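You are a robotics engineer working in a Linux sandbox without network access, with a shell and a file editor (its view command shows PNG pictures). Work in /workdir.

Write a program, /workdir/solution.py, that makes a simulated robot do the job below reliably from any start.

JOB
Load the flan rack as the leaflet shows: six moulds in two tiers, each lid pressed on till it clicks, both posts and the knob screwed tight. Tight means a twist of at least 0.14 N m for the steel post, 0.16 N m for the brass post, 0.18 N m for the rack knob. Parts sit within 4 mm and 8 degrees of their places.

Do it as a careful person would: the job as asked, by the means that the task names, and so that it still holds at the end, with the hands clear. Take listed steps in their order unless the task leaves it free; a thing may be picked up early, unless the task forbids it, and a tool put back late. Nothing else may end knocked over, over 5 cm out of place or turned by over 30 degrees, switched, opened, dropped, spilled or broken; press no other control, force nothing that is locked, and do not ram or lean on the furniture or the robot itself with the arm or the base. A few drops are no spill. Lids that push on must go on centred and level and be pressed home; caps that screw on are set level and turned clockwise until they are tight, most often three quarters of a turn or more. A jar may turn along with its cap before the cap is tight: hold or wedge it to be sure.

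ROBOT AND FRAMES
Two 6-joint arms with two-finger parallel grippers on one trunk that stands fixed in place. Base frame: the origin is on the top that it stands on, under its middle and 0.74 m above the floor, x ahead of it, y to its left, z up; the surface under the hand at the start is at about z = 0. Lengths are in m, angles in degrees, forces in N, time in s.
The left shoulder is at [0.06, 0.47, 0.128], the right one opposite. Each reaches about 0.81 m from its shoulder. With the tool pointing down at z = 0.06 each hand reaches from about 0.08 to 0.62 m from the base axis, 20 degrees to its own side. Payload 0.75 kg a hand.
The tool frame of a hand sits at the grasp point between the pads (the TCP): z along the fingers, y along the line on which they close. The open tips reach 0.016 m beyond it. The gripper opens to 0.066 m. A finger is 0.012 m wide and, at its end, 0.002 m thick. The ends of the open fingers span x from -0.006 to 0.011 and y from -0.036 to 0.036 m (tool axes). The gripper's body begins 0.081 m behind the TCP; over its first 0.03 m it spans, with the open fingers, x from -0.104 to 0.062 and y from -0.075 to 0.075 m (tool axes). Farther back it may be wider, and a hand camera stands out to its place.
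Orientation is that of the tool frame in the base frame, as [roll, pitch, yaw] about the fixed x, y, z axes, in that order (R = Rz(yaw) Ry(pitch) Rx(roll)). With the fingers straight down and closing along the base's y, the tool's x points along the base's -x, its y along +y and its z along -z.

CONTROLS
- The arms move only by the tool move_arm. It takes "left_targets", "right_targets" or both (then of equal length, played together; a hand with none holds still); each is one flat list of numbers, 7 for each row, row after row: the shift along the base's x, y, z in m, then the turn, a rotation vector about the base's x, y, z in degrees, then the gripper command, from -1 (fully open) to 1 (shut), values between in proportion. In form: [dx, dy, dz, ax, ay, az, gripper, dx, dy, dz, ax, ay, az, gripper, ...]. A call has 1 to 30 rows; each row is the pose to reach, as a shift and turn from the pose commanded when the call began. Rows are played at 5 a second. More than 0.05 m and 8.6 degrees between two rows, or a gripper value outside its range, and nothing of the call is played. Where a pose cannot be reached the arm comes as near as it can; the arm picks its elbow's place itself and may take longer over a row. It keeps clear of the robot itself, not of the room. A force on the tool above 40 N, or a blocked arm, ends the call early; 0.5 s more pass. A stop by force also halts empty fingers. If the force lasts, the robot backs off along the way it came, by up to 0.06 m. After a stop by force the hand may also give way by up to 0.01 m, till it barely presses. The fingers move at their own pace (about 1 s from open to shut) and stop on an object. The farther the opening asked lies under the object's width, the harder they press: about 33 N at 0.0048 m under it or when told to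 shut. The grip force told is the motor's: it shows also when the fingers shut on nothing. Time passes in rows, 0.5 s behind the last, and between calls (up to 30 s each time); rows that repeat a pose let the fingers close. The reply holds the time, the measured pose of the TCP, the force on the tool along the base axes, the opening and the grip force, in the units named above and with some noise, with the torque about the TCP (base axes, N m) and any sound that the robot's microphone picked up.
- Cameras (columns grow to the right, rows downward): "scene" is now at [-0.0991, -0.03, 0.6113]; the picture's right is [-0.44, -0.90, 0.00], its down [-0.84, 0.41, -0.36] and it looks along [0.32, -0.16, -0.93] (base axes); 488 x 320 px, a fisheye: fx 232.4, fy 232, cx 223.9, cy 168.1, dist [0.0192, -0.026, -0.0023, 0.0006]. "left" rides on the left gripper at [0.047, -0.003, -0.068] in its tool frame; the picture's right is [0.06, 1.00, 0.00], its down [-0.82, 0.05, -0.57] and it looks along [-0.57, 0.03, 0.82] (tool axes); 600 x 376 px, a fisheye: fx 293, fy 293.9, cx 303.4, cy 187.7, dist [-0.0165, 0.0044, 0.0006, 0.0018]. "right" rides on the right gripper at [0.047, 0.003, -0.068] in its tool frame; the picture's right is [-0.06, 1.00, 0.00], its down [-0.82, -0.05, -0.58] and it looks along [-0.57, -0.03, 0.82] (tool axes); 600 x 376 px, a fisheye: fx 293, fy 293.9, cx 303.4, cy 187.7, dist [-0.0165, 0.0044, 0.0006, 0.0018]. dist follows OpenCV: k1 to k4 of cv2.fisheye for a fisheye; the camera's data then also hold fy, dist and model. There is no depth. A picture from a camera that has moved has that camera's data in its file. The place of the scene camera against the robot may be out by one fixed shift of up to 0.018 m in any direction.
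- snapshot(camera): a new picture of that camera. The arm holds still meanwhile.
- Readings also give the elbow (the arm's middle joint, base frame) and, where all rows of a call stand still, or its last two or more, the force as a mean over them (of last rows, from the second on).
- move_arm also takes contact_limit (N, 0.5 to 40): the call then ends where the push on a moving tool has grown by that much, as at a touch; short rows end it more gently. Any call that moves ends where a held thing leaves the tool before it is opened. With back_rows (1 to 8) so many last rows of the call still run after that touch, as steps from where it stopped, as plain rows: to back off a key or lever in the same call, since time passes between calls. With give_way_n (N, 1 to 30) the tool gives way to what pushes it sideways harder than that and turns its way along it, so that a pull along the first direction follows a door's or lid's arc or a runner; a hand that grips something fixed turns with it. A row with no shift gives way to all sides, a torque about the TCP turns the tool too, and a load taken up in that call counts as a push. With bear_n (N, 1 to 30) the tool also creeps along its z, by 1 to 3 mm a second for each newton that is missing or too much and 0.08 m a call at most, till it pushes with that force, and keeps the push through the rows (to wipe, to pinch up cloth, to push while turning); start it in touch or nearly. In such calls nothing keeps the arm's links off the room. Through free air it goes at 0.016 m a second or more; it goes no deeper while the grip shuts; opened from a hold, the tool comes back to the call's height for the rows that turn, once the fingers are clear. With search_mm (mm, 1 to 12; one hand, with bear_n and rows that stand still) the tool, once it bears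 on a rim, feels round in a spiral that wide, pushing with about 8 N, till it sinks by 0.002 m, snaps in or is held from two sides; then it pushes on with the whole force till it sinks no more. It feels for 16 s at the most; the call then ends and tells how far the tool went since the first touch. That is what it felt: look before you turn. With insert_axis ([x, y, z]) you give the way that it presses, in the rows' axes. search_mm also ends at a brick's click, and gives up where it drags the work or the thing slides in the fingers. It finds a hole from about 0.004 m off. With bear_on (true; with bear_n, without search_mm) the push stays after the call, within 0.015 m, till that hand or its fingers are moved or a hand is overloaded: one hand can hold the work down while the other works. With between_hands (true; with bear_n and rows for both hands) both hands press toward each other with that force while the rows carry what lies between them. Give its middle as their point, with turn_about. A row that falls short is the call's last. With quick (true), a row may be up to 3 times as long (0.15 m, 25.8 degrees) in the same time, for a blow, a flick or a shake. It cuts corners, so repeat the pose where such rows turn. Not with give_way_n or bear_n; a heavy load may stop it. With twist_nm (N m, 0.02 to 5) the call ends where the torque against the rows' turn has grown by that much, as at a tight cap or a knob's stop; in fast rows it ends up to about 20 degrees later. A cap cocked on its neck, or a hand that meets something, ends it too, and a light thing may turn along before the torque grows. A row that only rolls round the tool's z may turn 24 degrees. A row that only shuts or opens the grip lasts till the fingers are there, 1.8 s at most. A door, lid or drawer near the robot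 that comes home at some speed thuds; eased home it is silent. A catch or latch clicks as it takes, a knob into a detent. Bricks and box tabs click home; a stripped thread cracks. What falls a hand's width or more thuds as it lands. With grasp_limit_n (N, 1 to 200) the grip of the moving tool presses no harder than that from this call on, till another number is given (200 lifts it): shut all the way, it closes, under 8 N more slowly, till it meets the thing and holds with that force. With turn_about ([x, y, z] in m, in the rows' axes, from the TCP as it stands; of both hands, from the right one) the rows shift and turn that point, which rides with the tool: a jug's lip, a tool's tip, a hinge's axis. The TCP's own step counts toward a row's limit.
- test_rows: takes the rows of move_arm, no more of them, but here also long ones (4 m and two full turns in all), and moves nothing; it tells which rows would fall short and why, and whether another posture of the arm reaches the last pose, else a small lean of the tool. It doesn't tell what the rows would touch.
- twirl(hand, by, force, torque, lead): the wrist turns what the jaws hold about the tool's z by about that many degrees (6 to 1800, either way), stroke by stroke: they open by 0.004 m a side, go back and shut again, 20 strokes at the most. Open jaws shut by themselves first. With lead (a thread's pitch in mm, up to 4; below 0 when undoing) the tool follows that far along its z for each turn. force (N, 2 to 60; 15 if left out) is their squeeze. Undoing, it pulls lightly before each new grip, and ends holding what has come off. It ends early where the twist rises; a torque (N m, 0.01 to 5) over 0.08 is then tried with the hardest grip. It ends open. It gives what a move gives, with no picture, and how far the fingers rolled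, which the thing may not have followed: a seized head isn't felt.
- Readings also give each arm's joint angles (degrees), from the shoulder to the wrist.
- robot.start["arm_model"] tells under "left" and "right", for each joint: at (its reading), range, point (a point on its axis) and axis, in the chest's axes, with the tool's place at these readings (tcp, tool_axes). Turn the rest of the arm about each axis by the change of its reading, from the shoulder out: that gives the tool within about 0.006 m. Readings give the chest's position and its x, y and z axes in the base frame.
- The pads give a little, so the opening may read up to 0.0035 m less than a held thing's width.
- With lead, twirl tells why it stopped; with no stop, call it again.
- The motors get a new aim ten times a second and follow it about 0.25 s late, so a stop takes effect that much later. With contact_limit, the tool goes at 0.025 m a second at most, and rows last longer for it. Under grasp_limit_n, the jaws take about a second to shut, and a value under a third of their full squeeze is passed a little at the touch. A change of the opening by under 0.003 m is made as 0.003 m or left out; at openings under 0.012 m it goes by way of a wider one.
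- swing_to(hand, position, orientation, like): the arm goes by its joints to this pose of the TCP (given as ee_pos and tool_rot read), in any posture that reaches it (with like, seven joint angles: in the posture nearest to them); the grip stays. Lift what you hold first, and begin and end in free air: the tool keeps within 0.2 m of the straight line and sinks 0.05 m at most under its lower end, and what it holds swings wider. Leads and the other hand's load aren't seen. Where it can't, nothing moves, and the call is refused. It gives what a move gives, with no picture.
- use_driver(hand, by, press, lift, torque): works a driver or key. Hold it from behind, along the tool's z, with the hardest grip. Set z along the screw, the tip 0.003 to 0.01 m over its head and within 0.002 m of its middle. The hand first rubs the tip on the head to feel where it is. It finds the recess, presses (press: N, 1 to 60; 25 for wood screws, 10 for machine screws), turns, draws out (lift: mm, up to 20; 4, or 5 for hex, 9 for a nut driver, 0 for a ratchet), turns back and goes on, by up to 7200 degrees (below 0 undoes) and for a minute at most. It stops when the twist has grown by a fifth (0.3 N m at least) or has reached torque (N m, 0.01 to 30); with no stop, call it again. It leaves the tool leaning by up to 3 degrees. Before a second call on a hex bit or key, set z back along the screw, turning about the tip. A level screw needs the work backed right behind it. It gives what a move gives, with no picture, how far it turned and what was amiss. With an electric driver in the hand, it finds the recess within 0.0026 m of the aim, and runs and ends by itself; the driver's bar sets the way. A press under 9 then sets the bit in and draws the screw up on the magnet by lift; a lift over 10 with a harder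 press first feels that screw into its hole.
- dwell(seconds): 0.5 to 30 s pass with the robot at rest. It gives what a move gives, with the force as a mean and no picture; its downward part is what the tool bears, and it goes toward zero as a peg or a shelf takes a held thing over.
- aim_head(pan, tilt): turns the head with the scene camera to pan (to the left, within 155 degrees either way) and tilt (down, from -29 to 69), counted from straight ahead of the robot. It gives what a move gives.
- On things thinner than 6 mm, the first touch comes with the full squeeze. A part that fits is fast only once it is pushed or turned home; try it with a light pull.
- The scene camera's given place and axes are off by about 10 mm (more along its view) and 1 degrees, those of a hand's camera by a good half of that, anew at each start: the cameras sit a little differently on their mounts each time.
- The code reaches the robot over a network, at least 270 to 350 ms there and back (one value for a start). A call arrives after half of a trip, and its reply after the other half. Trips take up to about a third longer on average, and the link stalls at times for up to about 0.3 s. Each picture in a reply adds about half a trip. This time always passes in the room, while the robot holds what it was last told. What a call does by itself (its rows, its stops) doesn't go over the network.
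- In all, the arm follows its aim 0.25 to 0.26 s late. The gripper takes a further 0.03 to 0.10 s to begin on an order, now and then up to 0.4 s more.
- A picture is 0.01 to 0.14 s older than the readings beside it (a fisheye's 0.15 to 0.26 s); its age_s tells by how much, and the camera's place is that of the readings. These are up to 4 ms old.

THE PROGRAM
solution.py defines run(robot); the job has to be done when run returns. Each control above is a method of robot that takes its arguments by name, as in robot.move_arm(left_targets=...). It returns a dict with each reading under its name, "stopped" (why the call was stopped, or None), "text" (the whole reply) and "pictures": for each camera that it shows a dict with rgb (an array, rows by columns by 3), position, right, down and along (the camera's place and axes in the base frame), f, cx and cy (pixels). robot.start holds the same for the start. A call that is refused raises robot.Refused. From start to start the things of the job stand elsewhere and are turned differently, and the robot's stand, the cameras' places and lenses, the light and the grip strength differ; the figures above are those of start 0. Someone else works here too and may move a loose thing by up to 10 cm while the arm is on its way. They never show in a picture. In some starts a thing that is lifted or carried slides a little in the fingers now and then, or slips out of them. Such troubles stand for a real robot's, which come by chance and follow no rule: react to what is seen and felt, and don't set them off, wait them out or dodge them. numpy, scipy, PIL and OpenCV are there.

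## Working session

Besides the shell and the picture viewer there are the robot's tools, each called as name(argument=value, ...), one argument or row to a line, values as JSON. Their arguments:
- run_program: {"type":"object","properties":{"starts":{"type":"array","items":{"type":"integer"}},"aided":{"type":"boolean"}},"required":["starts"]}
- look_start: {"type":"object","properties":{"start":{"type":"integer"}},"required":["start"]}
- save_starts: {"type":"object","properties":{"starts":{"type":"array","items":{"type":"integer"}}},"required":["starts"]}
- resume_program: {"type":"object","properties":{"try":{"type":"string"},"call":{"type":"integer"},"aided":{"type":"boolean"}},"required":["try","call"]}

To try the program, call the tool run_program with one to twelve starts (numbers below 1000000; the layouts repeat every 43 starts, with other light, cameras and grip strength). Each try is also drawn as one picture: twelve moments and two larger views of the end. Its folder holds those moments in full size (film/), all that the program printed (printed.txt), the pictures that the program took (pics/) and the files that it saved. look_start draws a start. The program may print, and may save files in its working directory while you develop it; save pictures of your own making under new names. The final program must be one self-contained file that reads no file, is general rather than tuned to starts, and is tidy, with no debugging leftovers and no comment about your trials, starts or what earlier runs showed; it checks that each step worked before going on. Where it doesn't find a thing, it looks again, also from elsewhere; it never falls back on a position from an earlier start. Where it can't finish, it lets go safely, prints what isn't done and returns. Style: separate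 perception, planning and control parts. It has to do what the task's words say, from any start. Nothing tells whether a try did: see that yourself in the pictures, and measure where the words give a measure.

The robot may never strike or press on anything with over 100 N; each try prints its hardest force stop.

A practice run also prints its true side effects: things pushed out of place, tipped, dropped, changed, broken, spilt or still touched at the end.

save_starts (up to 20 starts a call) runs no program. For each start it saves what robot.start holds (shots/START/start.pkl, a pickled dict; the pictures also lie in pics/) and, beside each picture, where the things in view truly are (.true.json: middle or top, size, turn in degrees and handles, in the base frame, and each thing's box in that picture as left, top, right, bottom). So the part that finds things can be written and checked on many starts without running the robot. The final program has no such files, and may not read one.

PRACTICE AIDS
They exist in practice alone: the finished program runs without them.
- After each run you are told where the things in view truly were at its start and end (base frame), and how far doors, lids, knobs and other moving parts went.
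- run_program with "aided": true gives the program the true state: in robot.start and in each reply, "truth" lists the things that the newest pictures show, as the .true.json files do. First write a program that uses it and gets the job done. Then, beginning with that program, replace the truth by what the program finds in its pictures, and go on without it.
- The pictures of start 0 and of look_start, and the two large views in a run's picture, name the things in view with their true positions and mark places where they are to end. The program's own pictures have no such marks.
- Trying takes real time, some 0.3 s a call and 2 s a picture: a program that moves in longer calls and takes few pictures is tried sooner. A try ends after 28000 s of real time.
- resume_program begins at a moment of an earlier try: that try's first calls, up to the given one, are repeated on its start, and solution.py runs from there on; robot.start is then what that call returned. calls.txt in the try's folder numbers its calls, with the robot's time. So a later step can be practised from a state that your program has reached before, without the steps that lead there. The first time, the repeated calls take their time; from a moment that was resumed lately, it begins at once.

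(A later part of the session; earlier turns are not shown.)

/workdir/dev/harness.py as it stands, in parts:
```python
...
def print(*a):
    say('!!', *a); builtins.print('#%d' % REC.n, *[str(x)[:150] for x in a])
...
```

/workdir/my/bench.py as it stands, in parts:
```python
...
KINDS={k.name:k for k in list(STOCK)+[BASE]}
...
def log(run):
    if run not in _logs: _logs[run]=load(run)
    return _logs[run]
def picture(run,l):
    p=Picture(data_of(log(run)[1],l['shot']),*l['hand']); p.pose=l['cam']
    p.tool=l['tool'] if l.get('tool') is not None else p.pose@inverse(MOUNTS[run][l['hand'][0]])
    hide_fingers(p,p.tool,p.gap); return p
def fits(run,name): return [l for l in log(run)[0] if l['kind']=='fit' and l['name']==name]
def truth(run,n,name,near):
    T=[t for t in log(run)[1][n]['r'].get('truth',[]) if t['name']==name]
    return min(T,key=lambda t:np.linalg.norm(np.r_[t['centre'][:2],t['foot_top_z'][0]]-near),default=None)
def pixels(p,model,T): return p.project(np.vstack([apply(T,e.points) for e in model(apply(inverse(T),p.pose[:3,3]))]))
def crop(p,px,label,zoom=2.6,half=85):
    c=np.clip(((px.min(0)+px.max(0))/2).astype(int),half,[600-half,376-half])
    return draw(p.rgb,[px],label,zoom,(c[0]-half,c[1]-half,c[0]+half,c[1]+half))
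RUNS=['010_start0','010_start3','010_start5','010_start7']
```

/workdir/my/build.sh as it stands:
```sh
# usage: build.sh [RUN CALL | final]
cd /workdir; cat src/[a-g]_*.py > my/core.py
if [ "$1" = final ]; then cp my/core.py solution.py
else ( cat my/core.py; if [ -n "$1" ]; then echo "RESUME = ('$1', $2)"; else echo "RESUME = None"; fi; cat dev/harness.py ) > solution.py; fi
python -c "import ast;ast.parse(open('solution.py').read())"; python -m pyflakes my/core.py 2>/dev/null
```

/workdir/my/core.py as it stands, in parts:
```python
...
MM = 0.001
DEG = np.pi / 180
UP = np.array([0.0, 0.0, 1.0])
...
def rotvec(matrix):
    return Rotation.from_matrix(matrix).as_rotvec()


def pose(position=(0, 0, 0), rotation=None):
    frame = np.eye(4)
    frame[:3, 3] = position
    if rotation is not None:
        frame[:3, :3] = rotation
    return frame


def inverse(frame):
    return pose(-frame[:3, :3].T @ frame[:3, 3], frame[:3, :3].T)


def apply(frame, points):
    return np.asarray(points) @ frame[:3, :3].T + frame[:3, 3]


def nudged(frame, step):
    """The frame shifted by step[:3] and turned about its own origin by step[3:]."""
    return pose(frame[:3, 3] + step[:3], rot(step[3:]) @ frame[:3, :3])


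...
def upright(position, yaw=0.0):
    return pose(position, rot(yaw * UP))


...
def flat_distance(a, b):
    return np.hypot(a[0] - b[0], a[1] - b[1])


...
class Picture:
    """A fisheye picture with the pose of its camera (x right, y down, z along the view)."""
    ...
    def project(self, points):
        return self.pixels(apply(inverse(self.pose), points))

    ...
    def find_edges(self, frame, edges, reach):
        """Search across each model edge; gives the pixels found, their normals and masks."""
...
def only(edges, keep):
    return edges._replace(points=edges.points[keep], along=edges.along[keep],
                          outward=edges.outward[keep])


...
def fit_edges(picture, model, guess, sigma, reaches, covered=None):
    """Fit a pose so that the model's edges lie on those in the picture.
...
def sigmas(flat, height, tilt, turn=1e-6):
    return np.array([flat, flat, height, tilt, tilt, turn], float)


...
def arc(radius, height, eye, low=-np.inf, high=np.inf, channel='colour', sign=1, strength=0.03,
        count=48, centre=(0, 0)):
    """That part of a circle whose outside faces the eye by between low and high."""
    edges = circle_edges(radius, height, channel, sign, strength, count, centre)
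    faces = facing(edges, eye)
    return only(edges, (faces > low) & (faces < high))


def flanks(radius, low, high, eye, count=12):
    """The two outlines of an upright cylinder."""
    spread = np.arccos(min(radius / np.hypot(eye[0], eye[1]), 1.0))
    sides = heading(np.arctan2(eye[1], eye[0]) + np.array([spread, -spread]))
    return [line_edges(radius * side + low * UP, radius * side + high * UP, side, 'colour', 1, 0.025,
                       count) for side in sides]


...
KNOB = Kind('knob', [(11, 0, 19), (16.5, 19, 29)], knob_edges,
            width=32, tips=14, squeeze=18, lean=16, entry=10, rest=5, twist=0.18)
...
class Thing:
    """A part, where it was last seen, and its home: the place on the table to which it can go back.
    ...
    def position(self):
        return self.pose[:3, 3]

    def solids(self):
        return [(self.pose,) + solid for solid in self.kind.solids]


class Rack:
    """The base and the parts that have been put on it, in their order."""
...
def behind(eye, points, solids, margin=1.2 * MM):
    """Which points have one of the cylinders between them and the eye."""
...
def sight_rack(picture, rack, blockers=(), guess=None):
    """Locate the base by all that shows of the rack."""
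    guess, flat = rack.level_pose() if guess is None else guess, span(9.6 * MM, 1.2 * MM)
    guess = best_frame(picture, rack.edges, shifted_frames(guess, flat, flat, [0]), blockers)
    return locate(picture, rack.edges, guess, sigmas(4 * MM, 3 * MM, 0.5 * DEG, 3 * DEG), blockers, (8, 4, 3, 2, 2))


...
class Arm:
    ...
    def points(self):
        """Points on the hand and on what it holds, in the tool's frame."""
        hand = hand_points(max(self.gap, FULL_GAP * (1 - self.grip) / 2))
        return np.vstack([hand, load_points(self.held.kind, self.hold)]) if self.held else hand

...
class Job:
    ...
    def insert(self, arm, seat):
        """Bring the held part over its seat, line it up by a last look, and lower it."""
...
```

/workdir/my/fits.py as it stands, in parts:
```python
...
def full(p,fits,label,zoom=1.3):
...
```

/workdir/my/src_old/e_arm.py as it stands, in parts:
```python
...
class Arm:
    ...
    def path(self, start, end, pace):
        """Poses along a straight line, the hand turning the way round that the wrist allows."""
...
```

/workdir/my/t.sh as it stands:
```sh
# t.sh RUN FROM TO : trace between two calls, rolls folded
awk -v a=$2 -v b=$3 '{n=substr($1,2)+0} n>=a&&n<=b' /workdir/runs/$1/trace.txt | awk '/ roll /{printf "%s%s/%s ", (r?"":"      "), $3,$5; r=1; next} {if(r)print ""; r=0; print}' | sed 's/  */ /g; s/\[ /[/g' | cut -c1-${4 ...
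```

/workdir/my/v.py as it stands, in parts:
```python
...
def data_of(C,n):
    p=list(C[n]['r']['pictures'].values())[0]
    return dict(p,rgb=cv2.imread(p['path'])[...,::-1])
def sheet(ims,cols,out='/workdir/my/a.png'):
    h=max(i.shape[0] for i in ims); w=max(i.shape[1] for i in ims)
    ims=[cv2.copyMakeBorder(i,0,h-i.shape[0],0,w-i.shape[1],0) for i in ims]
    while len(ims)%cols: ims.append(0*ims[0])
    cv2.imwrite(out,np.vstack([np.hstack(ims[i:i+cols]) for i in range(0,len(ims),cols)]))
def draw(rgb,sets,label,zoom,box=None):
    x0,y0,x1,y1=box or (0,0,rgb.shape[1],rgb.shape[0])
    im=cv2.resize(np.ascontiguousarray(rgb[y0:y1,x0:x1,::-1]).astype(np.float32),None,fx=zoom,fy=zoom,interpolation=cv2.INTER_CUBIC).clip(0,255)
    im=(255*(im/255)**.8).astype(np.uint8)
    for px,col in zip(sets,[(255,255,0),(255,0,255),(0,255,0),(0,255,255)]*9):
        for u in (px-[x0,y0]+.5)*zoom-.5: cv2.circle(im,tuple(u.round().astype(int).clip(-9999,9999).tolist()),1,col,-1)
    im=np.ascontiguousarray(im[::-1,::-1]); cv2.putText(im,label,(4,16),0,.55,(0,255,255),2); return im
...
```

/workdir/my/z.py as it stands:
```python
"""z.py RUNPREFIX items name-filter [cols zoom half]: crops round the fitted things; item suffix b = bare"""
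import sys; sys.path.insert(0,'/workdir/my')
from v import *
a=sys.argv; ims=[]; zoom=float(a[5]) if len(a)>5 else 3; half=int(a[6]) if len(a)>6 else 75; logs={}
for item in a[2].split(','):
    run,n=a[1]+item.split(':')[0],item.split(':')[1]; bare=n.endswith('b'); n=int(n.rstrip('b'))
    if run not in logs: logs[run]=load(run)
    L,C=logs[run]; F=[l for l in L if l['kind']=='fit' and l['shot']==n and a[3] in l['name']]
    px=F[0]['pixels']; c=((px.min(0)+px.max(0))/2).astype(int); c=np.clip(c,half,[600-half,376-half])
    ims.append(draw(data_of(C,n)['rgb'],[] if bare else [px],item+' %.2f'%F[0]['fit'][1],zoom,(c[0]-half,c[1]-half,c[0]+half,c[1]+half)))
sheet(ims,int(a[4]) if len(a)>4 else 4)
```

View /workdir/my/a.png

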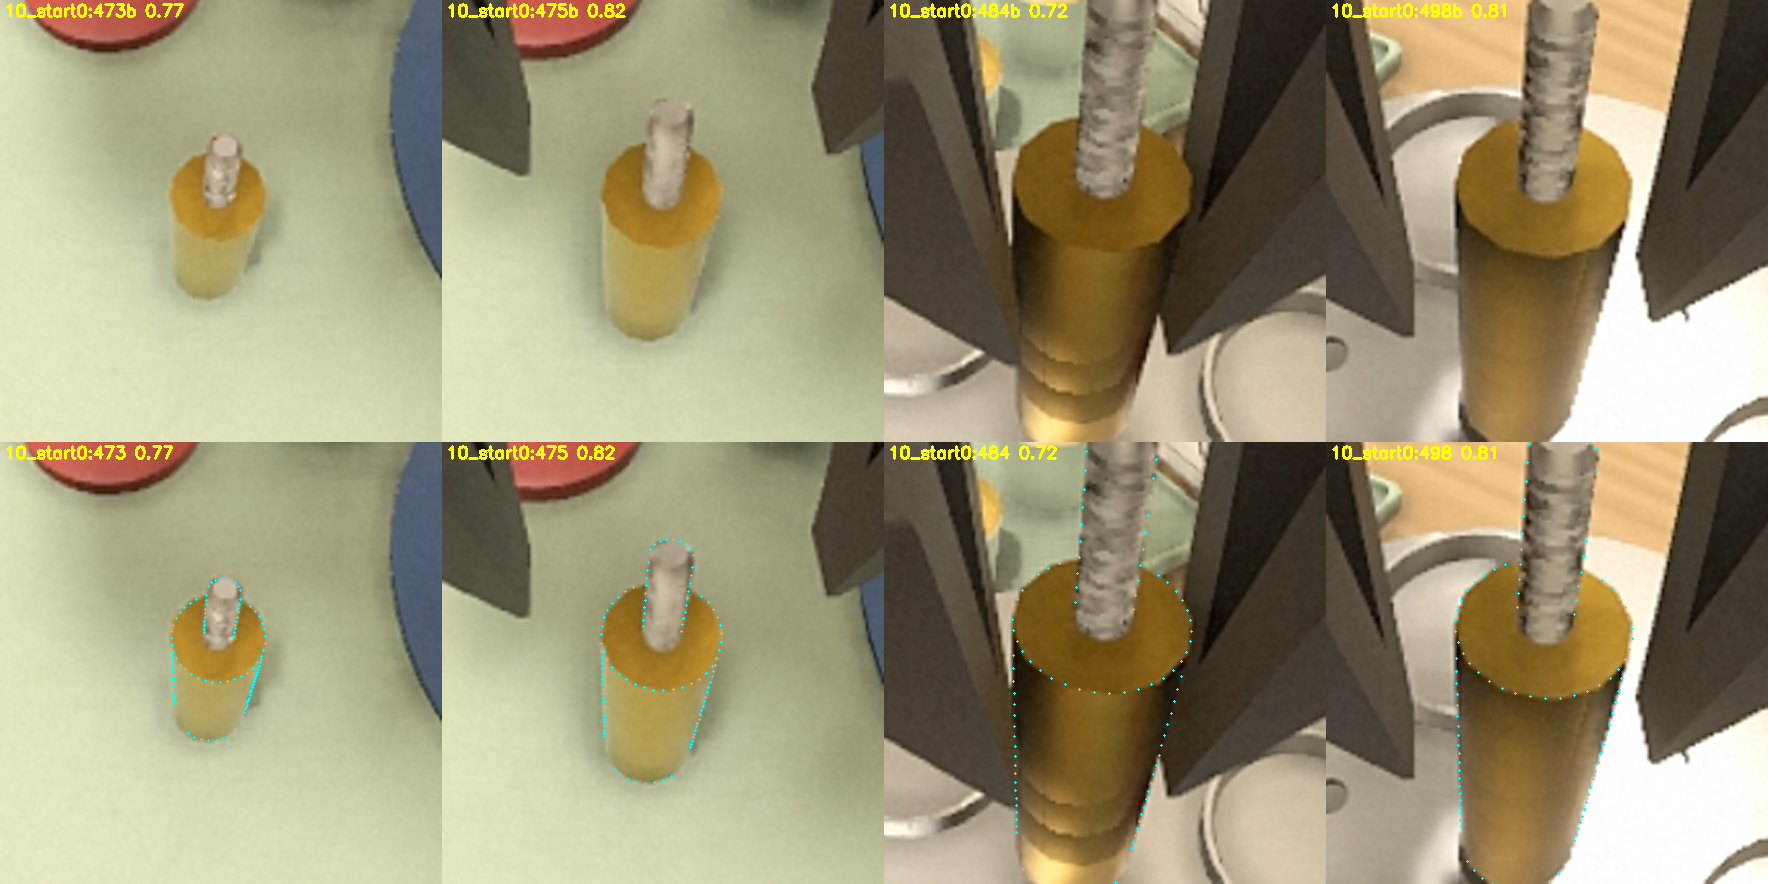

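```bash
cd /workdir; sh my/build.sh; cat > my/postdims.py <<'E'
import sys; sys.path.insert(0,'/workdir/my')
from bench import *
np.set_printoptions(precision=2,suppress=True,linewidth=200,sign=' ')
ALL=RUNS+['011_start3','011_start5','011_start12','011_start16']
def model(d,eye):
    r,body,stud,rs,rb=d*MM
    shoulder=arc(r,body,eye,count=40); s=[(np.eye(4),3*MM,body,body+stud)]
    return ([only(shoulder,~behind(eye,shoulder.points,s)),arc(rb,0,eye,low=.15,count=30),arc(rs,body+stud,eye,high=-.1,count=20)]+flanks(r,0,body,eye,20)+flanks(rs,body,body+stud,eye,10))
for name,d0 in(('steel post',[9.5,68,23,3,9.5]),('brass post',[9.3,57,23,3,9.3])):
    obs=[]
    for run in ALL:
        for l in fits(run,'sight '+name):
            T=l['fit'][0]
            if l['fit'][1]<.55 or T[2,3]>.009: continue
            on_rack=flat_distance(T[:3,3],l['parts'][0][1][:3,3])<.09
            if on_rack: continue
            z=6*MM if T[0,3]>.2 or abs(T[1,3])>.2 else 0
            obs.append((run,l['n'],picture(run,l),T,z))
    d=np.array(d0,float)
    for it in range(4):
        M=[]; 
        for k,(run,n,p,T,z) in enumerate(obs):
            f=fit_edges(p,partial(model,d),T,sigmas(3*MM,3*MM,.3*DEG),(4,3,2)); T=f.pose
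            eye=apply(inverse(T),p.pose[:3,3]); E=model(d,eye); found=[p.find_edges(T,e,2) for e in E]
            pts=np.vstack([e.points[g[2]] for e,g in zip(E,found)]); grp=np.concatenate([[i]*g[2].sum() for i,g in enumerate(found)])
            M.append((p,T,z,pts,grp,np.vstack([g[0][g[2]] for g in found]),np.vstack([g[1][g[2]] for g in found])))
        def moved(pts,grp,e):
            o=pts.copy(); rad=np.select([grp==1,(grp==2)|(grp>4)],[e[4]/d[4],e[3]/d[3]],e[0]/d[0]); o[:,:2]*=rad[:,None]
            o[:,2]=np.interp(pts[:,2]/MM,[0,d[1],d[1]+d[2]],[0,e[1],e[1]+e[2]])*MM; return o
        def res(x):
            e=x[:5]; out=[]
            for k,(p,T,z,pts,grp,fo,no) in enumerate(M):
                s=x[5+5*k:10+5*k]; F=nudged(T,np.r_[s[:3]*MM,s[3:]*DEG,0])
                out+=[((p.project(apply(F,moved(pts,grp,e)))-fo)*no).sum(1)/.5,[(F[2,3]-z)/MM/1.0],rotvec(F[:3,:3])[:2]/DEG/.3]
            return np.concatenate(out)
        r=least_squares(res,np.r_[d,np.zeros(5*len(M))],loss='soft_l1',max_nfev=15); d=r.x[:5]
        print(name,len(M),d,'z err',np.array([m[1][2,3]-m[2] for m in M])/MM if it in(0,3) else '')
E
time python my/postdims.py
```

```text
Traceback (most recent call last):
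  File "/workdir/my/postdims.py", line 15, in <module>
    on_rack=flat_distance(T[:3,3],l['parts'][0][1][:3,3])<.09
                                  ~^^^^^^^^^
KeyError: 'parts'

real	0m0.708s
user	0m0.767s
sys	0m0.093s
```

```bash
cd /workdir; sed -i "/on_rack/d" my/postdims.py; time python my/postdims.py
```

```text
Traceback (most recent call last):
  File "/workdir/my/postdims.py", line 22, in <module>
    eye=apply(inverse(T),p.pose[:3,3]); E=model(d,eye); found=[p.find_edges(T,e,2) for e in E]
                                                               ~~~~~~~~~~~~^^^^^^^
  File "/workdir/my/core.py", line 246, in find_edges
    profile = sum(self.sample(image, grid + side * along[:, None])
              ~~~^^^^^^^^^^^^^^^^^^^^^^^^^^^^^^^^^^^^^^^^^^^^^^^^^
  File "/workdir/my/core.py", line 246, in <genexpr>
    profile = sum(self.sample(image, grid + side * along[:, None])
                  ~~~~~~~~~~~^^^^^^^^^^^^^^^^^^^^^^^^^^^^^^^^^^^^^
  File "/workdir/my/core.py", line 223, in sample
    values = cv2.remap(image, grid[..., 0], grid[..., 1], cv2.INTER_LINEAR,
cv2.error: OpenCV(4.12.0) /io/opencv/modules/imgproc/src/imgwarp.cpp:1703: error: (-215:Assertion failed) !_map1.empty() in function 'remap'


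real	0m2.813s
user	0m2.648s
sys	0m0.343s
```

```bash
cd /workdir; sed -i "s/found=\[p.find_edges(T,e,2) for e in E\]/found=[p.find_edges(T,e,2) if len(e.points) else (np.zeros((0,2)),np.zeros((0,2)),np.zeros(0,bool)) for e in E]/; s/np.concatenate(\[\[i\]\*g\[2\].sum() for/np.concatenate([np.full(g[2].sum(),i) for/" my/postdims.py; time python my/postdims.py
```

```text
steel post 24 [  9.22  69.28  21.93   2.94   8.62] z err [-2.1  -1.52 -4.23 -2.83 -2.23 -2.19 -2.26 -1.77 -4.31 -4.01 -7.6  -6.77 -2.95 -1.72 -0.95 -0.91 -2.84 -2.45 -3.34 -2.92 -2.53 -1.83 -2.24 -0.33]
steel post 24 [  9.17  69.91  21.74   2.93   8.45] z err 
steel post 24 [  9.1   70.76  21.57   2.91   8.11] z err 
steel post 24 [  9.12  70.53  21.6    2.91   8.23] z err [ 1.08  0.6  -1.2  -0.79  0.61 -0.03  1.24  0.55 -1.34 -1.68 -4.52 -4.27 -0.67  0.28  1.19  0.9  -0.05 -0.38 -0.42 -1.19 -0.11  0.08  1.11  1.5 ]
brass post 10 [  9.14  56.33  22.7    2.85   9.3 ] z err [-4.84 -0.41 -1.76  0.31 -4.59 -4.   -4.08 -1.12 -4.61 -3.83]
brass post 10 [  9.11  56.22  22.41   2.81   9.31] z err 
brass post 10 [  8.98  58.38  21.74   2.77   8.59] z err 
brass post 10 [  9.04  57.7   21.83   2.79   8.82] z err [-1.17  1.61 -0.4   2.94 -2.42 -0.12 -1.25  1.14 -2.4  -0.75]
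real	0m14.822s
user	0m18.902s
sys	0m0.268s
```

```bash
cd /workdir; grep -h "placed true" runs/011_start5/trace.txt runs/011_start12/trace.txt | awk '$7>150' | cut -c1-100; cat > my/postdims2.py <<'E'
import sys; sys.path.insert(0,'/workdir/my')
from bench import *
np.set_printoptions(precision=1,suppress=True,linewidth=220,sign=' ')
ALL=RUNS+['011_start3','011_start5','011_start12','011_start16']
def model(d,eye):
    r,body,stud,rs,rb=np.array(d)*MM
    shoulder=arc(r,body,eye,count=40); s=[(np.eye(4),3*MM,body,body+stud)]
    return ([only(shoulder,~behind(eye,shoulder.points,s)),arc(rb,0,eye,low=.15,count=30),arc(rs,body+stud,eye,high=-.1,count=20)]+flanks(r,0,body,eye,20)+flanks(rs,body,body+stud,eye,10))
for name,body in(('steel post',68),('brass post',57)):
    obs=[]
    for run in ALL:
        for l in fits(run,'sight '+name):
            T=l['fit'][0]
            if l['fit'][1]<.55: continue
            p=picture(run,l); ref=None
            if T[2,3]>.009:
                # relative to the rack in the same picture
                if not l.get('parts'): continue
                things=[Thing(KINDS[n],P) for n,P in l['parts']]; rack=Rack(things[0]); rack.parts=things[:-1]; rack.level=things[0].position[2]
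                f=sight_rack(p,rack,Thing(KINDS[name],T).solids())
                if f.support<.45: continue
                ref=f.pose@inverse(things[0].pose)@things[-1].pose
                t=truth(run,l['n']-1,name,T[:3,3]); h=t['foot_top_z'][0]-.014 if t and name=='steel post' else np.nan
                obs.append((run,l['n'],p,T,ref,h))
    print(name,len(obs))
    for r,rb,st,rs in((9.5,9.5,23,3),(9.3,9.3,23,3),(9.15,9.15,23,3),(9.15,9.15,22.5,2.9),(9.0,9.0,23,2.9)):
        o=[]
        for run,n,p,T,ref,h in obs:
            f=fit_edges(p,partial(model,[r,body,st,rs,rb]),T,sigmas(3*MM,4*MM,.5*DEG),(4,3,2,2))
            d=f.pose[:3,3]+f.pose[:3,2]*.03-(ref[:3,3]+ref[:3,2]*.03); v=ref[:3,3]-p.pose[:3,3]; v[2]=0; v/=np.linalg.norm(v)
            o.append([d@v/MM,d@np.cross(UP,v)/MM,d[2]/MM,(d[2]-h)/MM,f.support*100])
        o=np.array(o); print(r,rb,st,rs,'away,side,z,z-true,sup mean',o.mean(0),'sd',o.std(0))
    print(o.T)
E
time python my/postdims2.py
```

```text
#116   placed true [ 299. -117.] z 14.0 tilt 0 yaw -146.0 r 56.4 ang -0.5 dyaw -54.0 base [273. -67.
#200   placed true [ 299. -117.] z 51.0 tilt 0 yaw -73.0 r 56.4 ang -0.5 dyaw 19.0 base [273. -67.] 
#755   placed true [ 285. -127.] z 85.0 tilt 0 yaw -62.0 r 56.7 ang -3.9 dyaw 45.0 base [276. -71.] 
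#841   placed true [ 286. -126.] z 122.0 tilt 0 yaw -60.0 r 55.9 ang -2.7 dyaw 47.0 base [276. -71.]
#895   placed true [277. -72.] z 153.0 tilt 0 yaw -51.0 r 1.4 ang 32.0 dyaw -4.0 base [276. -71.] -1
#78   placed true [ 313. -126.] z 14.0 tilt 0 yaw -108.0 r 56.6 ang -0.1 dyaw -190.0 base [ 257. -11
#133   placed true [ 223. -162.] z 14.0 tilt 0 yaw -20.0 r 55.6 ang 0.3 dyaw -102.0 base [ 257. -118
#161   placed true [ 313. -126.] z 51.0 tilt 0 yaw -16.0 r 56.6 ang -0.1 dyaw -98.0 base [ 257. -118
#224   placed true [ 223. -163.] z 51.0 tilt 0 yaw -18.0 r 56.4 ang 0.9 dyaw -100.0 base [ 257. -118
#465   placed true [ 257. -121.] z 82.0 tilt 0 yaw -158.0 r 1.0 ang 38.0 dyaw -0.0 base [ 257. -120.
#677   placed true [ 314. -135.] z 85.0 tilt 0 yaw 175.0 r 56.3 ang -1.3 dyaw 96.0 base [ 259. -123.
#752   placed true [ 222. -167.] z 85.0 tilt 0 yaw 179.0 r 57.5 ang 0.9 dyaw 100.0 base [ 259. -123.
#778   placed true [ 315. -132.] z 122.0 tilt 0 yaw -92.0 r 56.7 ang 1.9 dyaw -171.0 base [ 259. -12
#874   placed true [ 223. -167.] z 122.0 tilt 0 yaw 49.0 r 56.9 ang 1.7 dyaw -30.0 base [ 259. -123.
#897   placed true [ 259. -123.] z 153.0 tilt 0 yaw -10.0 r 0.0 ang 11.0 dyaw 1.0 base [ 259. -123.]
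steel post 15
9.5 9.5 23 3 away,side,z,z-true,sup mean [ 1.3  0.1  0.5 -1.8 68.8] sd [ 0.1  0.3  1.2  0.4  5.7]
9.3 9.3 23 3 away,side,z,z-true,sup mean [ 0.5  0.1  1.7 -0.6 70.4] sd [ 0.1  0.3  1.2  0.5  5.4]
9.15 9.15 23 3 away,side,z,z-true,sup mean [  0.    0.1   2.4   0.2  69.4] sd [ 0.2  0.3  1.2  0.4  6.8]
9.15 9.15 22.5 2.9 away,side,z,z-true,sup mean [-0.1  0.1  2.8  0.5 69.3] sd [ 0.2  0.3  1.2  0.4  8.7]
9.0 9.0 23 2.9 away,side,z,z-true,sup mean [-0.5  0.1  3.2  1.  66.5] sd [ 0.2  0.3  1.2  0.4  7. ]
[[-0.8 -0.8 -0.9 -0.4 -0.4 -0.3 -0.5 -0.5 -0.6 -0.2 -0.3 -0.3 -0.4 -0.6 -0.7]
 [ 0.5  0.2  0.5  0.4  0.3  0.3  0.3  0.3  0.3  0.3 -0.4 -0.4 -0.1 -0.2 -0.1]
 [ 4.7  4.6  3.2  2.1  1.3  5.1  4.4  3.4  2.6  1.3  4.6  4.   3.1  2.6  1.7]
 [ 0.7  1.6  1.2  1.1  1.3  1.1  1.4  1.4  1.6  0.3  0.6  1.   0.1  0.6  0.7]
 [70.5 64.6 74.3 76.8 80.  62.5 71.2 60.7 60.7 58.9 54.1 69.1 66.3 66.7 60.7]]
brass post 9
9.5 9.5 23 3 away,side,z,z-true,sup mean [ 0.6 -0.4 -0.4  nan 67.2] sd [ 0.3  0.5  1.1  nan  6.2]
9.3 9.3 23 3 away,side,z,z-true,sup mean [-0.1 -0.4  0.7  nan 66.9] sd [ 0.3  0.5  1.2  nan  5.2]
9.15 9.15 23 3 away,side,z,z-true,sup mean [-0.7 -0.4  1.6  nan 65.6] sd [ 0.3  0.5  1.2  nan  7. ]
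9.15 9.15 22.5 2.9 away,side,z,z-true,sup mean [-0.7 -0.4  1.7  nan 69.4] sd [ 0.3  0.5  1.2  nan  6.5]
9.0 9.0 23 2.9 away,side,z,z-true,sup mean [-1.2 -0.4  2.3  nan 65.9] sd [ 0.3  0.5  1.2  nan  9.7]
[[-0.4 -1.3 -1.4 -1.4 -1.1 -1.2 -1.2 -1.3 -1.2]
 [ 0.4  0.1 -0.   0.1 -0.8 -0.9 -0.8 -0.9 -0.8]
 [ 3.8  2.3  1.7  0.9  4.2  3.4  2.3  1.6  0.5]
 [ nan  nan  nan  nan  nan  nan  nan  nan  nan]
 [66.7 64.5 53.6 61.3 78.4 79.3 71.6 48.6 69.4]]
real	0m7.332s
user	0m7.261s
sys	0m0.260s
```

```bash
cd /workdir; for r in runs/010_* runs/011_*; do grep -h -E "knob shot|took .* knob" $r/trace.txt | sed "s|^|$(basename $r) |; s/  */ /g" | cut -c1-110; done | head -40; sh my/t.sh 011_start5 895 930 150;  sh my/t.sh 011_start12 897 930 150
```

```text
011_start12 #901 sight knob shot 901 sup 0.88 53 d [-6.4 1.6 1. ] [ 0. -0.2 0. ]
011_start12 #903 sight knob shot 903 sup 0.90 54 d [ 0.4 0. -0.9] [-0. -0.4 0. ]
011_start12 #913 took right knob at [ 414. -350.4 6.1] lean 0 yaw 20 cost 0 
011_start12 #915 sight_held knob shot 915 sup 0.73 30 d [-0.2 0.9 -1.2] [ 1.5 -1. -0. ]
011_start12 #931 sight knob shot 931 sup 0.00 0 d [-2. -6. 4.5] [ 0. 0. 0.]
011_start12 #971 sight knob shot 971 sup 0.00 0 d [ 0. -6. 4.5] [ 0. 0. 0.]
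011_start12 #1011 sight knob shot 1011 sup 0.00 0 d [ 0. -6. 1.5] [ 0. 0. 0.]
011_start12 #1051 sight knob shot 1051 sup 0.00 0 d [-1. -5. 4.5] [ 0. 0. 0.]
011_start12 #1091 sight knob shot 1091 sup 0.00 0 d [ 2. -4. 4.5] [ 0. 0. 0.]
011_start12 #1131 sight knob shot 1131 sup 0.00 0 d [ 0. -6. 1.5] [ 0. 0. 0.]
011_start5 #899 sight knob shot 899 sup 0.92 55 d [-7.6 -0.2 1.8] [ 0.1 -0.3 -0. ]
011_start5 #901 sight knob shot 901 sup 0.88 53 d [ 0.1 -0.2 -1.2] [ 0.1 -0.3 -0. ]
011_start5 #908 took right knob at [ 418.5 -298.4 6.5] lean 0 yaw 30 cost 0 
011_start5 #910 sight_held knob shot 910 sup 0.73 30 d [ 0.3 0.5 -1.3] [ 1.8 -1.4 -0. ]
011_start5 #926 sight knob shot 926 sup 0.80 48 d [-0.7 0.6 0.4] [-0.8 2. 0. ]
011_start5 #955 sight knob shot 955 sup 0.71 39 d [-0.6 0.5 -0.8] [-0.6 2. 0. ]
011_start5 #984 sight knob shot 984 sup 0.77 46 d [-0.3 1. -0.8] [-0.6 1.9 -0. ]
011_start5 #1013 sight knob shot 1013 sup 0.68 38 d [-0.3 0.5 -1.1] [-0.8 1.6 -0. ]
011_start5 #1042 sight knob shot 1042 sup 0.75 42 d [-0.3 0.6 -0.8] [-0.7 1.6 0. ]
011_start5 #1071 sight knob shot 1071 sup 0.77 46 d [-0.2 0.7 -1.1] [-0.5 1.9 0. ]
011_start5 #1098 sight knob shot 1098 sup 0.73 44 d [-0.1 0.9 -0.6] [-0.6 1.8 0. ]
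#895 sight cover shot 895 sup 0.67 130 d [1.2 -0.5 -1.8] [-0.1 0. -0.6]
#895 placed true [277. -72.] z 153.0 tilt 0 yaw -51.0 r 1.4 ang 32.0 dyaw -4.0 base [276. -71.] -107.0
#895 === t 1583 cpu 76 put on a knob 1
#895 choose right knob at [418. -296. 6.] lean 0 yaw 30 cost 0 spot None seat [277. -68. 167.9]
#897 sight_rack rack shot 897 sup 0.73 124 d [1.1 0.6 -1.6] [0.1 -0. 0.3]
#897 preview seat shift [0. -0. 0.]
#899 sight knob shot 899 sup 0.92 55 d [-7.6 -0.2 1.8] [0.1 -0.3 -0. ]
#901 sight knob shot 901 sup 0.88 53 d [0.1 -0.2 -1.2] [0.1 -0.3 -0. ]
#902 settle [0.1 0.4 0.9] elbow 105 bias [-0.4 -0.1 -0.1 0.3 0.2 -0.2]
#905 settle [-1.6 -2.3 -1.4] elbow 107 bias [0.1 -0.1 -0.2 0.1 0.1 -0.2]
#907 shut gap 32.20 N 17.20
#908 took right knob at [418.5 -298.4 6.5] lean 0 yaw 30 cost 0 
#910 sight_held knob shot 910 sup 0.73 30 d [0.3 0.5 -1.3] [1.8 -1.4 -0. ]
#910 sight_rack rack shot 910 sup 0.69 74 d [0.5 -0.3 0.2] [-0.1 -0.2 -0.1]
#915 settle [2.1 -1.6 -0.9] elbow 64 bias [-0. -0.1 0. -0.1 -0. 0. ]
#917 press 6 {} z 206.34
#918 > move_arm the right tool went since the first touch: [-0.0039, -0.0011, -0.0128] | stopped in row 3 (right hand): it sank and bears again, or is
#918 press 8 {'search_mm': 4} z 193.54
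#918 lowered [-2.1 -2. -3.1] [] 
#919 === t 1644 cpu 77 tighten the knob 1
 -102/-0.07 -102/-0.09 -102/-0.06 
#926 sight knob shot 926 sup 0.80 48 d [-0.7 0.6 0.4] [-0.8 2. 0. ]
#930 settle [-0.1 0.7 -2.2] elbow 68 bias [0.2 0.3 0. 0.1 0.3 -0. ]
#897 sight cover shot 897 sup 0.71 136 d [0.4 1.9 -2.1] [0.2 0.5 1.1]
#897 placed true [259. -123.] z 153.0 tilt 0 yaw -10.0 r 0.0 ang 11.0 dyaw 1.0 base [259. -123.] 79.0
#897 === t 1663 cpu 81 put on a knob 1
#897 choose right knob at [412. -352. 6.] lean 0 yaw 20 cost 0 spot None seat [255.2 -126.1 167. ]
#899 sight_rack rack shot 899 sup 0.79 131 d [-1. 2.2 -1.7] [0.2 0.5 -0.1]
#899 preview seat shift [0. 0. 0.]
#901 sight knob shot 901 sup 0.88 53 d [-6.4 1.6 1. ] [0. -0.2 0. ]
#903 sight knob shot 903 sup 0.90 54 d [0.4 0. -0.9] [-0. -0.4 0. ]
#908 settle [-1.8 -0. -0.1] elbow 110 bias [0.1 -0.2 0.2 0.2 -0.1 -0.1]
#910 settle [-1.1 -0.4 -0.5] elbow 111 bias [-0. 0. -0.1 -0. 0.1 -0.1]
#912 shut gap 32.40 N 16.30
#913 took right knob at [414. -350.4 6.1] lean 0 yaw 20 cost 0 
#915 sight_held knob shot 915 sup 0.73 30 d [-0.2 0.9 -1.2] [1.5 -1. -0. ]
#915 sight_rack rack shot 915 sup 0.83 91 d [-0.1 0.2 -0.3] [0. -0. 0.1]
#920 settle [0.3 0.1 0.6] elbow 82 bias [0.2 -0.1 -0. -0. 0.1 0.1]
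#922 press 6 {} z 204.50
#923 > move_arm the right tool went since the first touch: [0.003, 0.0079, -0.0076] | stopped in row 3 (right hand): it sank and bears again, or is he
#923 press 8 {'search_mm': 4} z 196.99
#923 lowered [4. 10.1 1.2] [] 
#924 === t 1721 cpu 82 tighten the knob 1
 -103/-0.06 -103/-0.07 -103/-0.09 
```

```bash
cd /workdir; python my/z.py 0 "11_start5:899b,11_start5:901b,11_start5:910b,11_start5:926b,11_start12:915b,11_start5:901,11_start5:910,11_start5:926" "knob" 4 2.4 92
```

```text
(no output)
```

View /workdir/my/a.png

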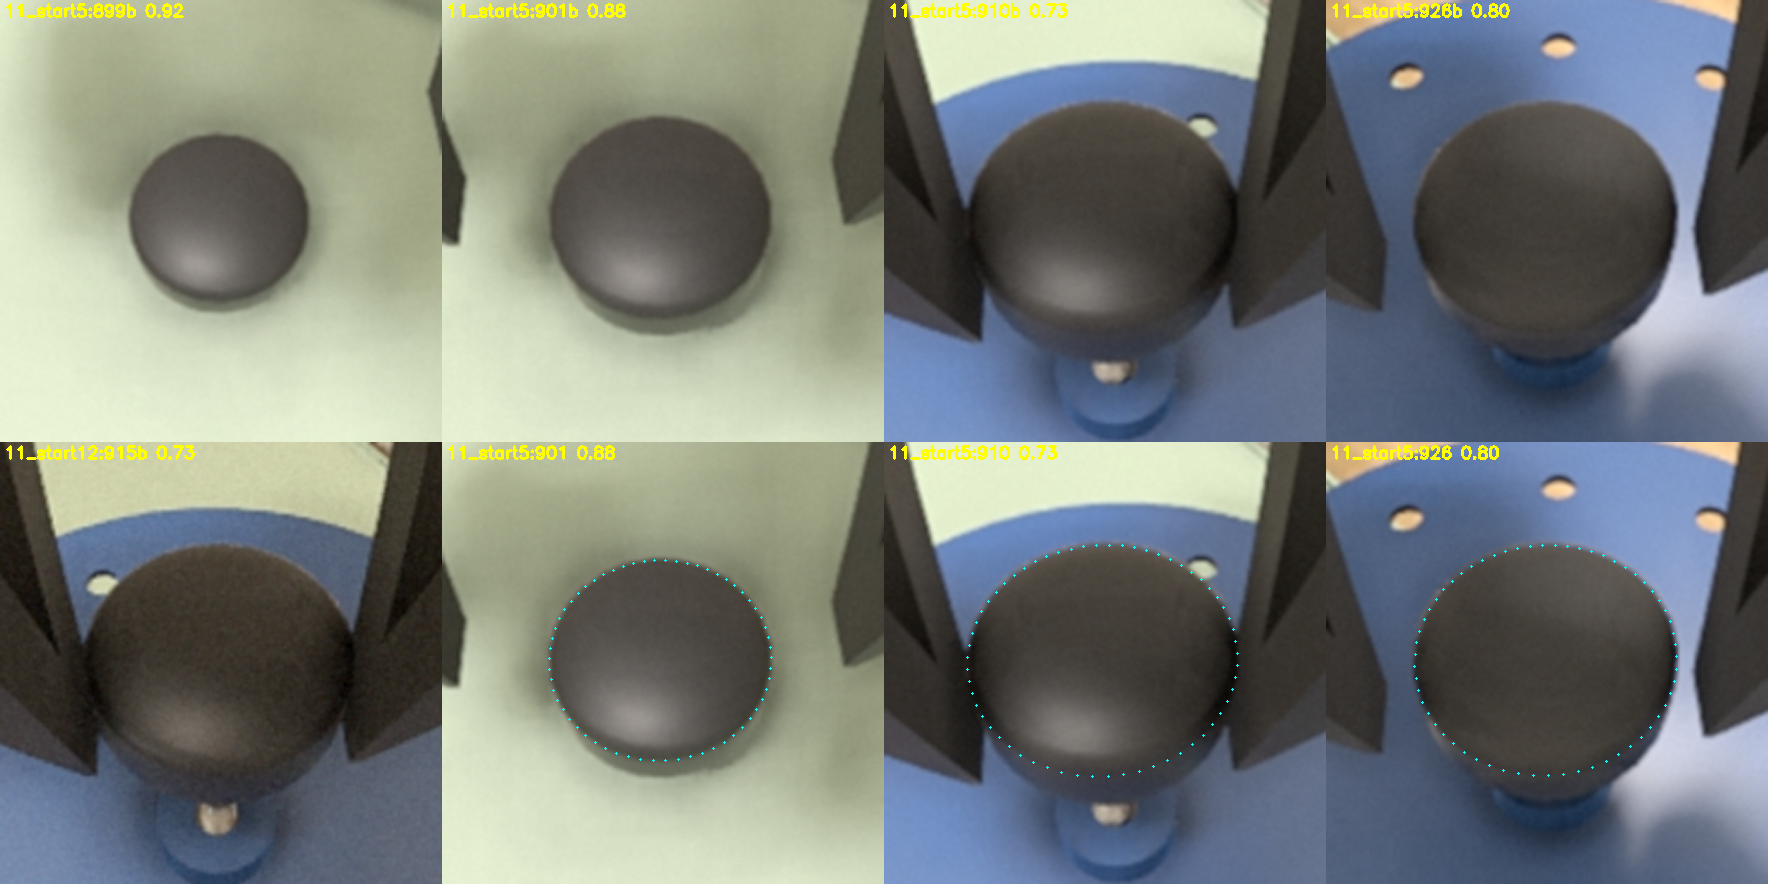

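```bash
cd /workdir; cat > my/knobside.py <<'E'
import sys; sys.path.insert(0,'/workdir/my')
from bench import *
ims=[]
for run,K in(('011_start5',(.4185,-.2984,.006)),('011_start12',(.414,-.3504,.006))):
    L,C=log(run); cand=[]
    for n,l in C.items():
        if l['name']!='snapshot' or n>880: continue
        d=list(l['r']['pictures'].values())[0]; e=np.array(d['position']); v=np.array(K)+[0,0,.015]-e
        ang=np.degrees(np.arctan2(np.hypot(*v[:2]),-v[2])); off=np.degrees(np.arccos(v@np.array(d['along'])/np.linalg.norm(v)))
        if ang>42 and off<45 and np.linalg.norm(v)<.26: cand.append((np.linalg.norm(v),ang,n))
    for dist,ang,n in sorted(cand)[:4]:
        p=Picture(data_of(C,n)); c=p.project(np.array([K])+[0,0,.015])[0].astype(int); c=np.clip(c,45,[555,331])
        ims.append(draw(p.rgb,[],'%d %.0f deg'%(n,ang),4.5,(c[0]-45,c[1]-45,c[0]+45,c[1]+45)))
sheet(ims,4)
E
python my/knobside.py; ls runs/011_start5/film
```

```text
00_0s.png
01_54s.png
02_100s.png
03_189s.png
04_299s.png
05_471s.png
06_659s.png
07_905s.png
08_1113s.png
09_1370s.png
10_1606s.png
11_1901s.png
```

View /workdir/my/a.png

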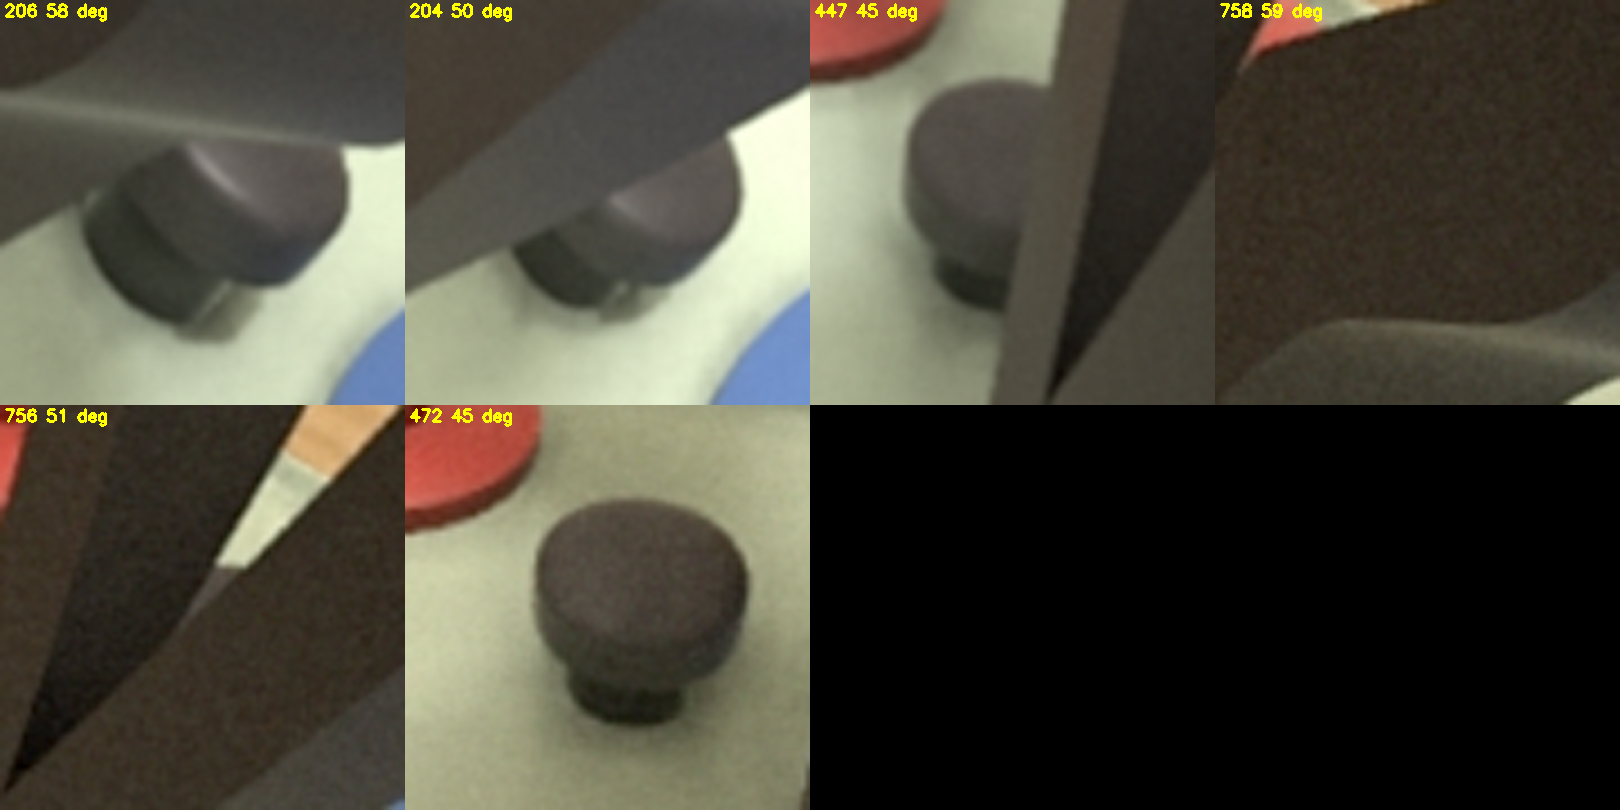

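```bash
cd /workdir; cat > my/knobdims.py <<'E'
import sys; sys.path.insert(0,'/workdir/my')
from bench import *
np.set_printoptions(precision=2,suppress=True,linewidth=200,sign=' ')
def model(d,eye):
    r1,h1,r2,h2,rn=np.array(d)*MM
    foot=arc(rn,0,eye,low=.3,count=40); foot=only(foot,~behind(eye,foot.points,[(np.eye(4),r2,h2,h1)],.5*MM))
    return [arc(r1,h1,eye,high=-.05,channel='shade',count=60),arc(r2,h2,eye,low=.08,strength=.02,count=60),foot]
obs=[]
for run,shots,side in(('011_start5',(899,901,926,955,984,1013,1042,1071,1098),(447,204,206)),('011_start12',(901,903),(472,))):
    F={l['shot']:l for l in log(run)[0] if l['kind']=='fit'}; K={l['shot']:l for l in fits(run,'sight knob')}
    stand=upright([*K[shots[1]]['fit'][0][:2,3],.006])
    for s in shots+side:
        l=K.get(s,F[s]); p=picture(run,l); T=upright(l['fit'][0][:3,3]) if s in K else stand; sig=[3,3,.8]; ref=stand
        if T[2,3]>.1:
            things=[Thing(KINDS[n],P) for n,P in l['parts']]; rack=Rack(things[0]); rack.parts=things[:-1]; rack.level=things[0].position[2]
            f=sight_rack(p,rack,Thing(KNOB,T).solids()); ref=f.pose@inverse(things[0].pose)@things[-1].pose; sig=[.5,.5,5]
            print(s,f.support,(T-ref)[:3,3]/MM)
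        obs.append([run,s,p,T,ref,np.array(sig)])
d=np.array([15.9,28,16.3,16,10.])
for it in range(5):
    M=[]
    for o in obs:
        run,n,p,T,ref,sig=o
        f=fit_edges(p,partial(model,d),T,sigmas(2*MM,1*MM,.2*DEG),(6,4,3) if it<2 else (3,2)); T=o[3]=f.pose
        eye=apply(inverse(T),p.pose[:3,3]); E=model(d,eye); found=[p.find_edges(T,e,5 if it<2 else 2) if len(e.points) else (np.zeros((0,2)),np.zeros((0,2)),np.zeros(0,bool)) for e in E]
        M.append((p,T,ref,sig,np.vstack([e.points[g[2]] for e,g in zip(E,found)]),np.concatenate([np.full(g[2].sum(),i) for i,g in enumerate(found)]),np.vstack([g[0][g[2]] for g in found]),np.vstack([g[1][g[2]] for g in found]),f.support))
    def moved(pts,grp,e):
        o=pts.copy(); o[:,:2]*=np.array([e[0]/d[0],e[2]/d[2],e[4]/d[4]])[grp][:,None]; o[:,2]=np.array([e[1],e[3],0])[grp]*MM; return o
    def res(x):
        out=[]
        for k,(p,T,ref,sig,pts,grp,fo,no,_) in enumerate(M):
            s=x[5+5*k:10+5*k]; F=nudged(T,np.r_[s[:3]*MM,s[3:]*DEG,0])
            out+=[((p.project(apply(F,moved(pts,grp,x[:5])))-fo)*no).sum(1)/.6,(F-ref)[:3,3]/MM/sig,rotvec(F[:3,:3])[:2]/DEG/.3]
        return np.concatenate(out)
    r=least_squares(res,np.r_[d,np.zeros(5*len(M))],loss='soft_l1',max_nfev=15); d=r.x[:5]
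    for k,o in enumerate(obs): s=r.x[5+5*k:10+5*k]; o[3]=nudged(o[3],np.r_[s[:3]*MM,s[3:]*DEG,0])
    print(d,np.array([m[-1] for m in M]))
print(np.array([(o[3]-o[4])[:3,3]/MM for o in obs]).T)
sheet([crop(o[2],pixels(o[2],partial(model,d),o[3]),str(o[1]),2.6,70) for o in obs if o[1] in(899,901,926,1071,447,206,472,903)],4)
E
python my/knobdims.py
```

```text
926 0.7634408602150538 [ 0.66  1.29  5.45]
955 0.8369565217391305 [ 0.66  1.46  4.56]
984 0.7894736842105263 [ 0.53  1.38  3.59]
1013 0.7912087912087912 [ 0.78  1.44  2.82]
1042 0.8131868131868132 [ 0.83  1.49  1.92]
1071 0.8172043010752689 [ 0.65  1.49  1.07]
1098 0.8043478260869565 [ 0.79  1.4   0.12]
[ 16.29  25.37  16.47  15.14  10.91] [ 0.87  0.78  0.82  0.83  0.71  0.75  0.79  0.8   0.8   0.79  0.74  0.63  0.92  0.81  0.78]
[ 16.34  25.27  16.44  15.14  10.95] [ 0.92  0.87  0.93  0.86  0.86  0.82  0.87  0.89  0.86  0.97  1.    0.76  0.96  0.91  0.94]
[ 16.39  24.99  16.66  15.39  11.05] [ 0.92  0.8   0.86  0.88  0.86  0.82  0.77  0.78  0.86  0.92  0.89  0.76  0.96  0.85  0.92]
[ 16.38  25.01  16.67  15.41  11.05] [ 0.92  0.8   0.84  0.86  0.86  0.84  0.85  0.84  0.84  0.89  1.    0.85  0.94  0.87  0.96]
[ 16.39  24.95  16.69  15.36  11.1 ] [ 0.92  0.81  0.87  0.92  0.84  0.75  0.83  0.84  0.88  0.89  1.    0.83  0.94  0.85  0.93]
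[[ 1.65  1.74  0.08  0.05 -0.01  0.14  0.15 -0.04  0.05  2.37  1.85  1.79  1.67  2.08  2.22]
 [ 1.05  1.03  0.34  0.39  0.36  0.49  0.51  0.39  0.32  1.58  2.67  2.34  0.59  0.59 -0.11]
 [ 0.15 -0.06  6.    5.15  4.21  3.5   2.57  1.44  0.6   0.34  0.05  0.2  -0.69 -0.71 -1.32]]
```

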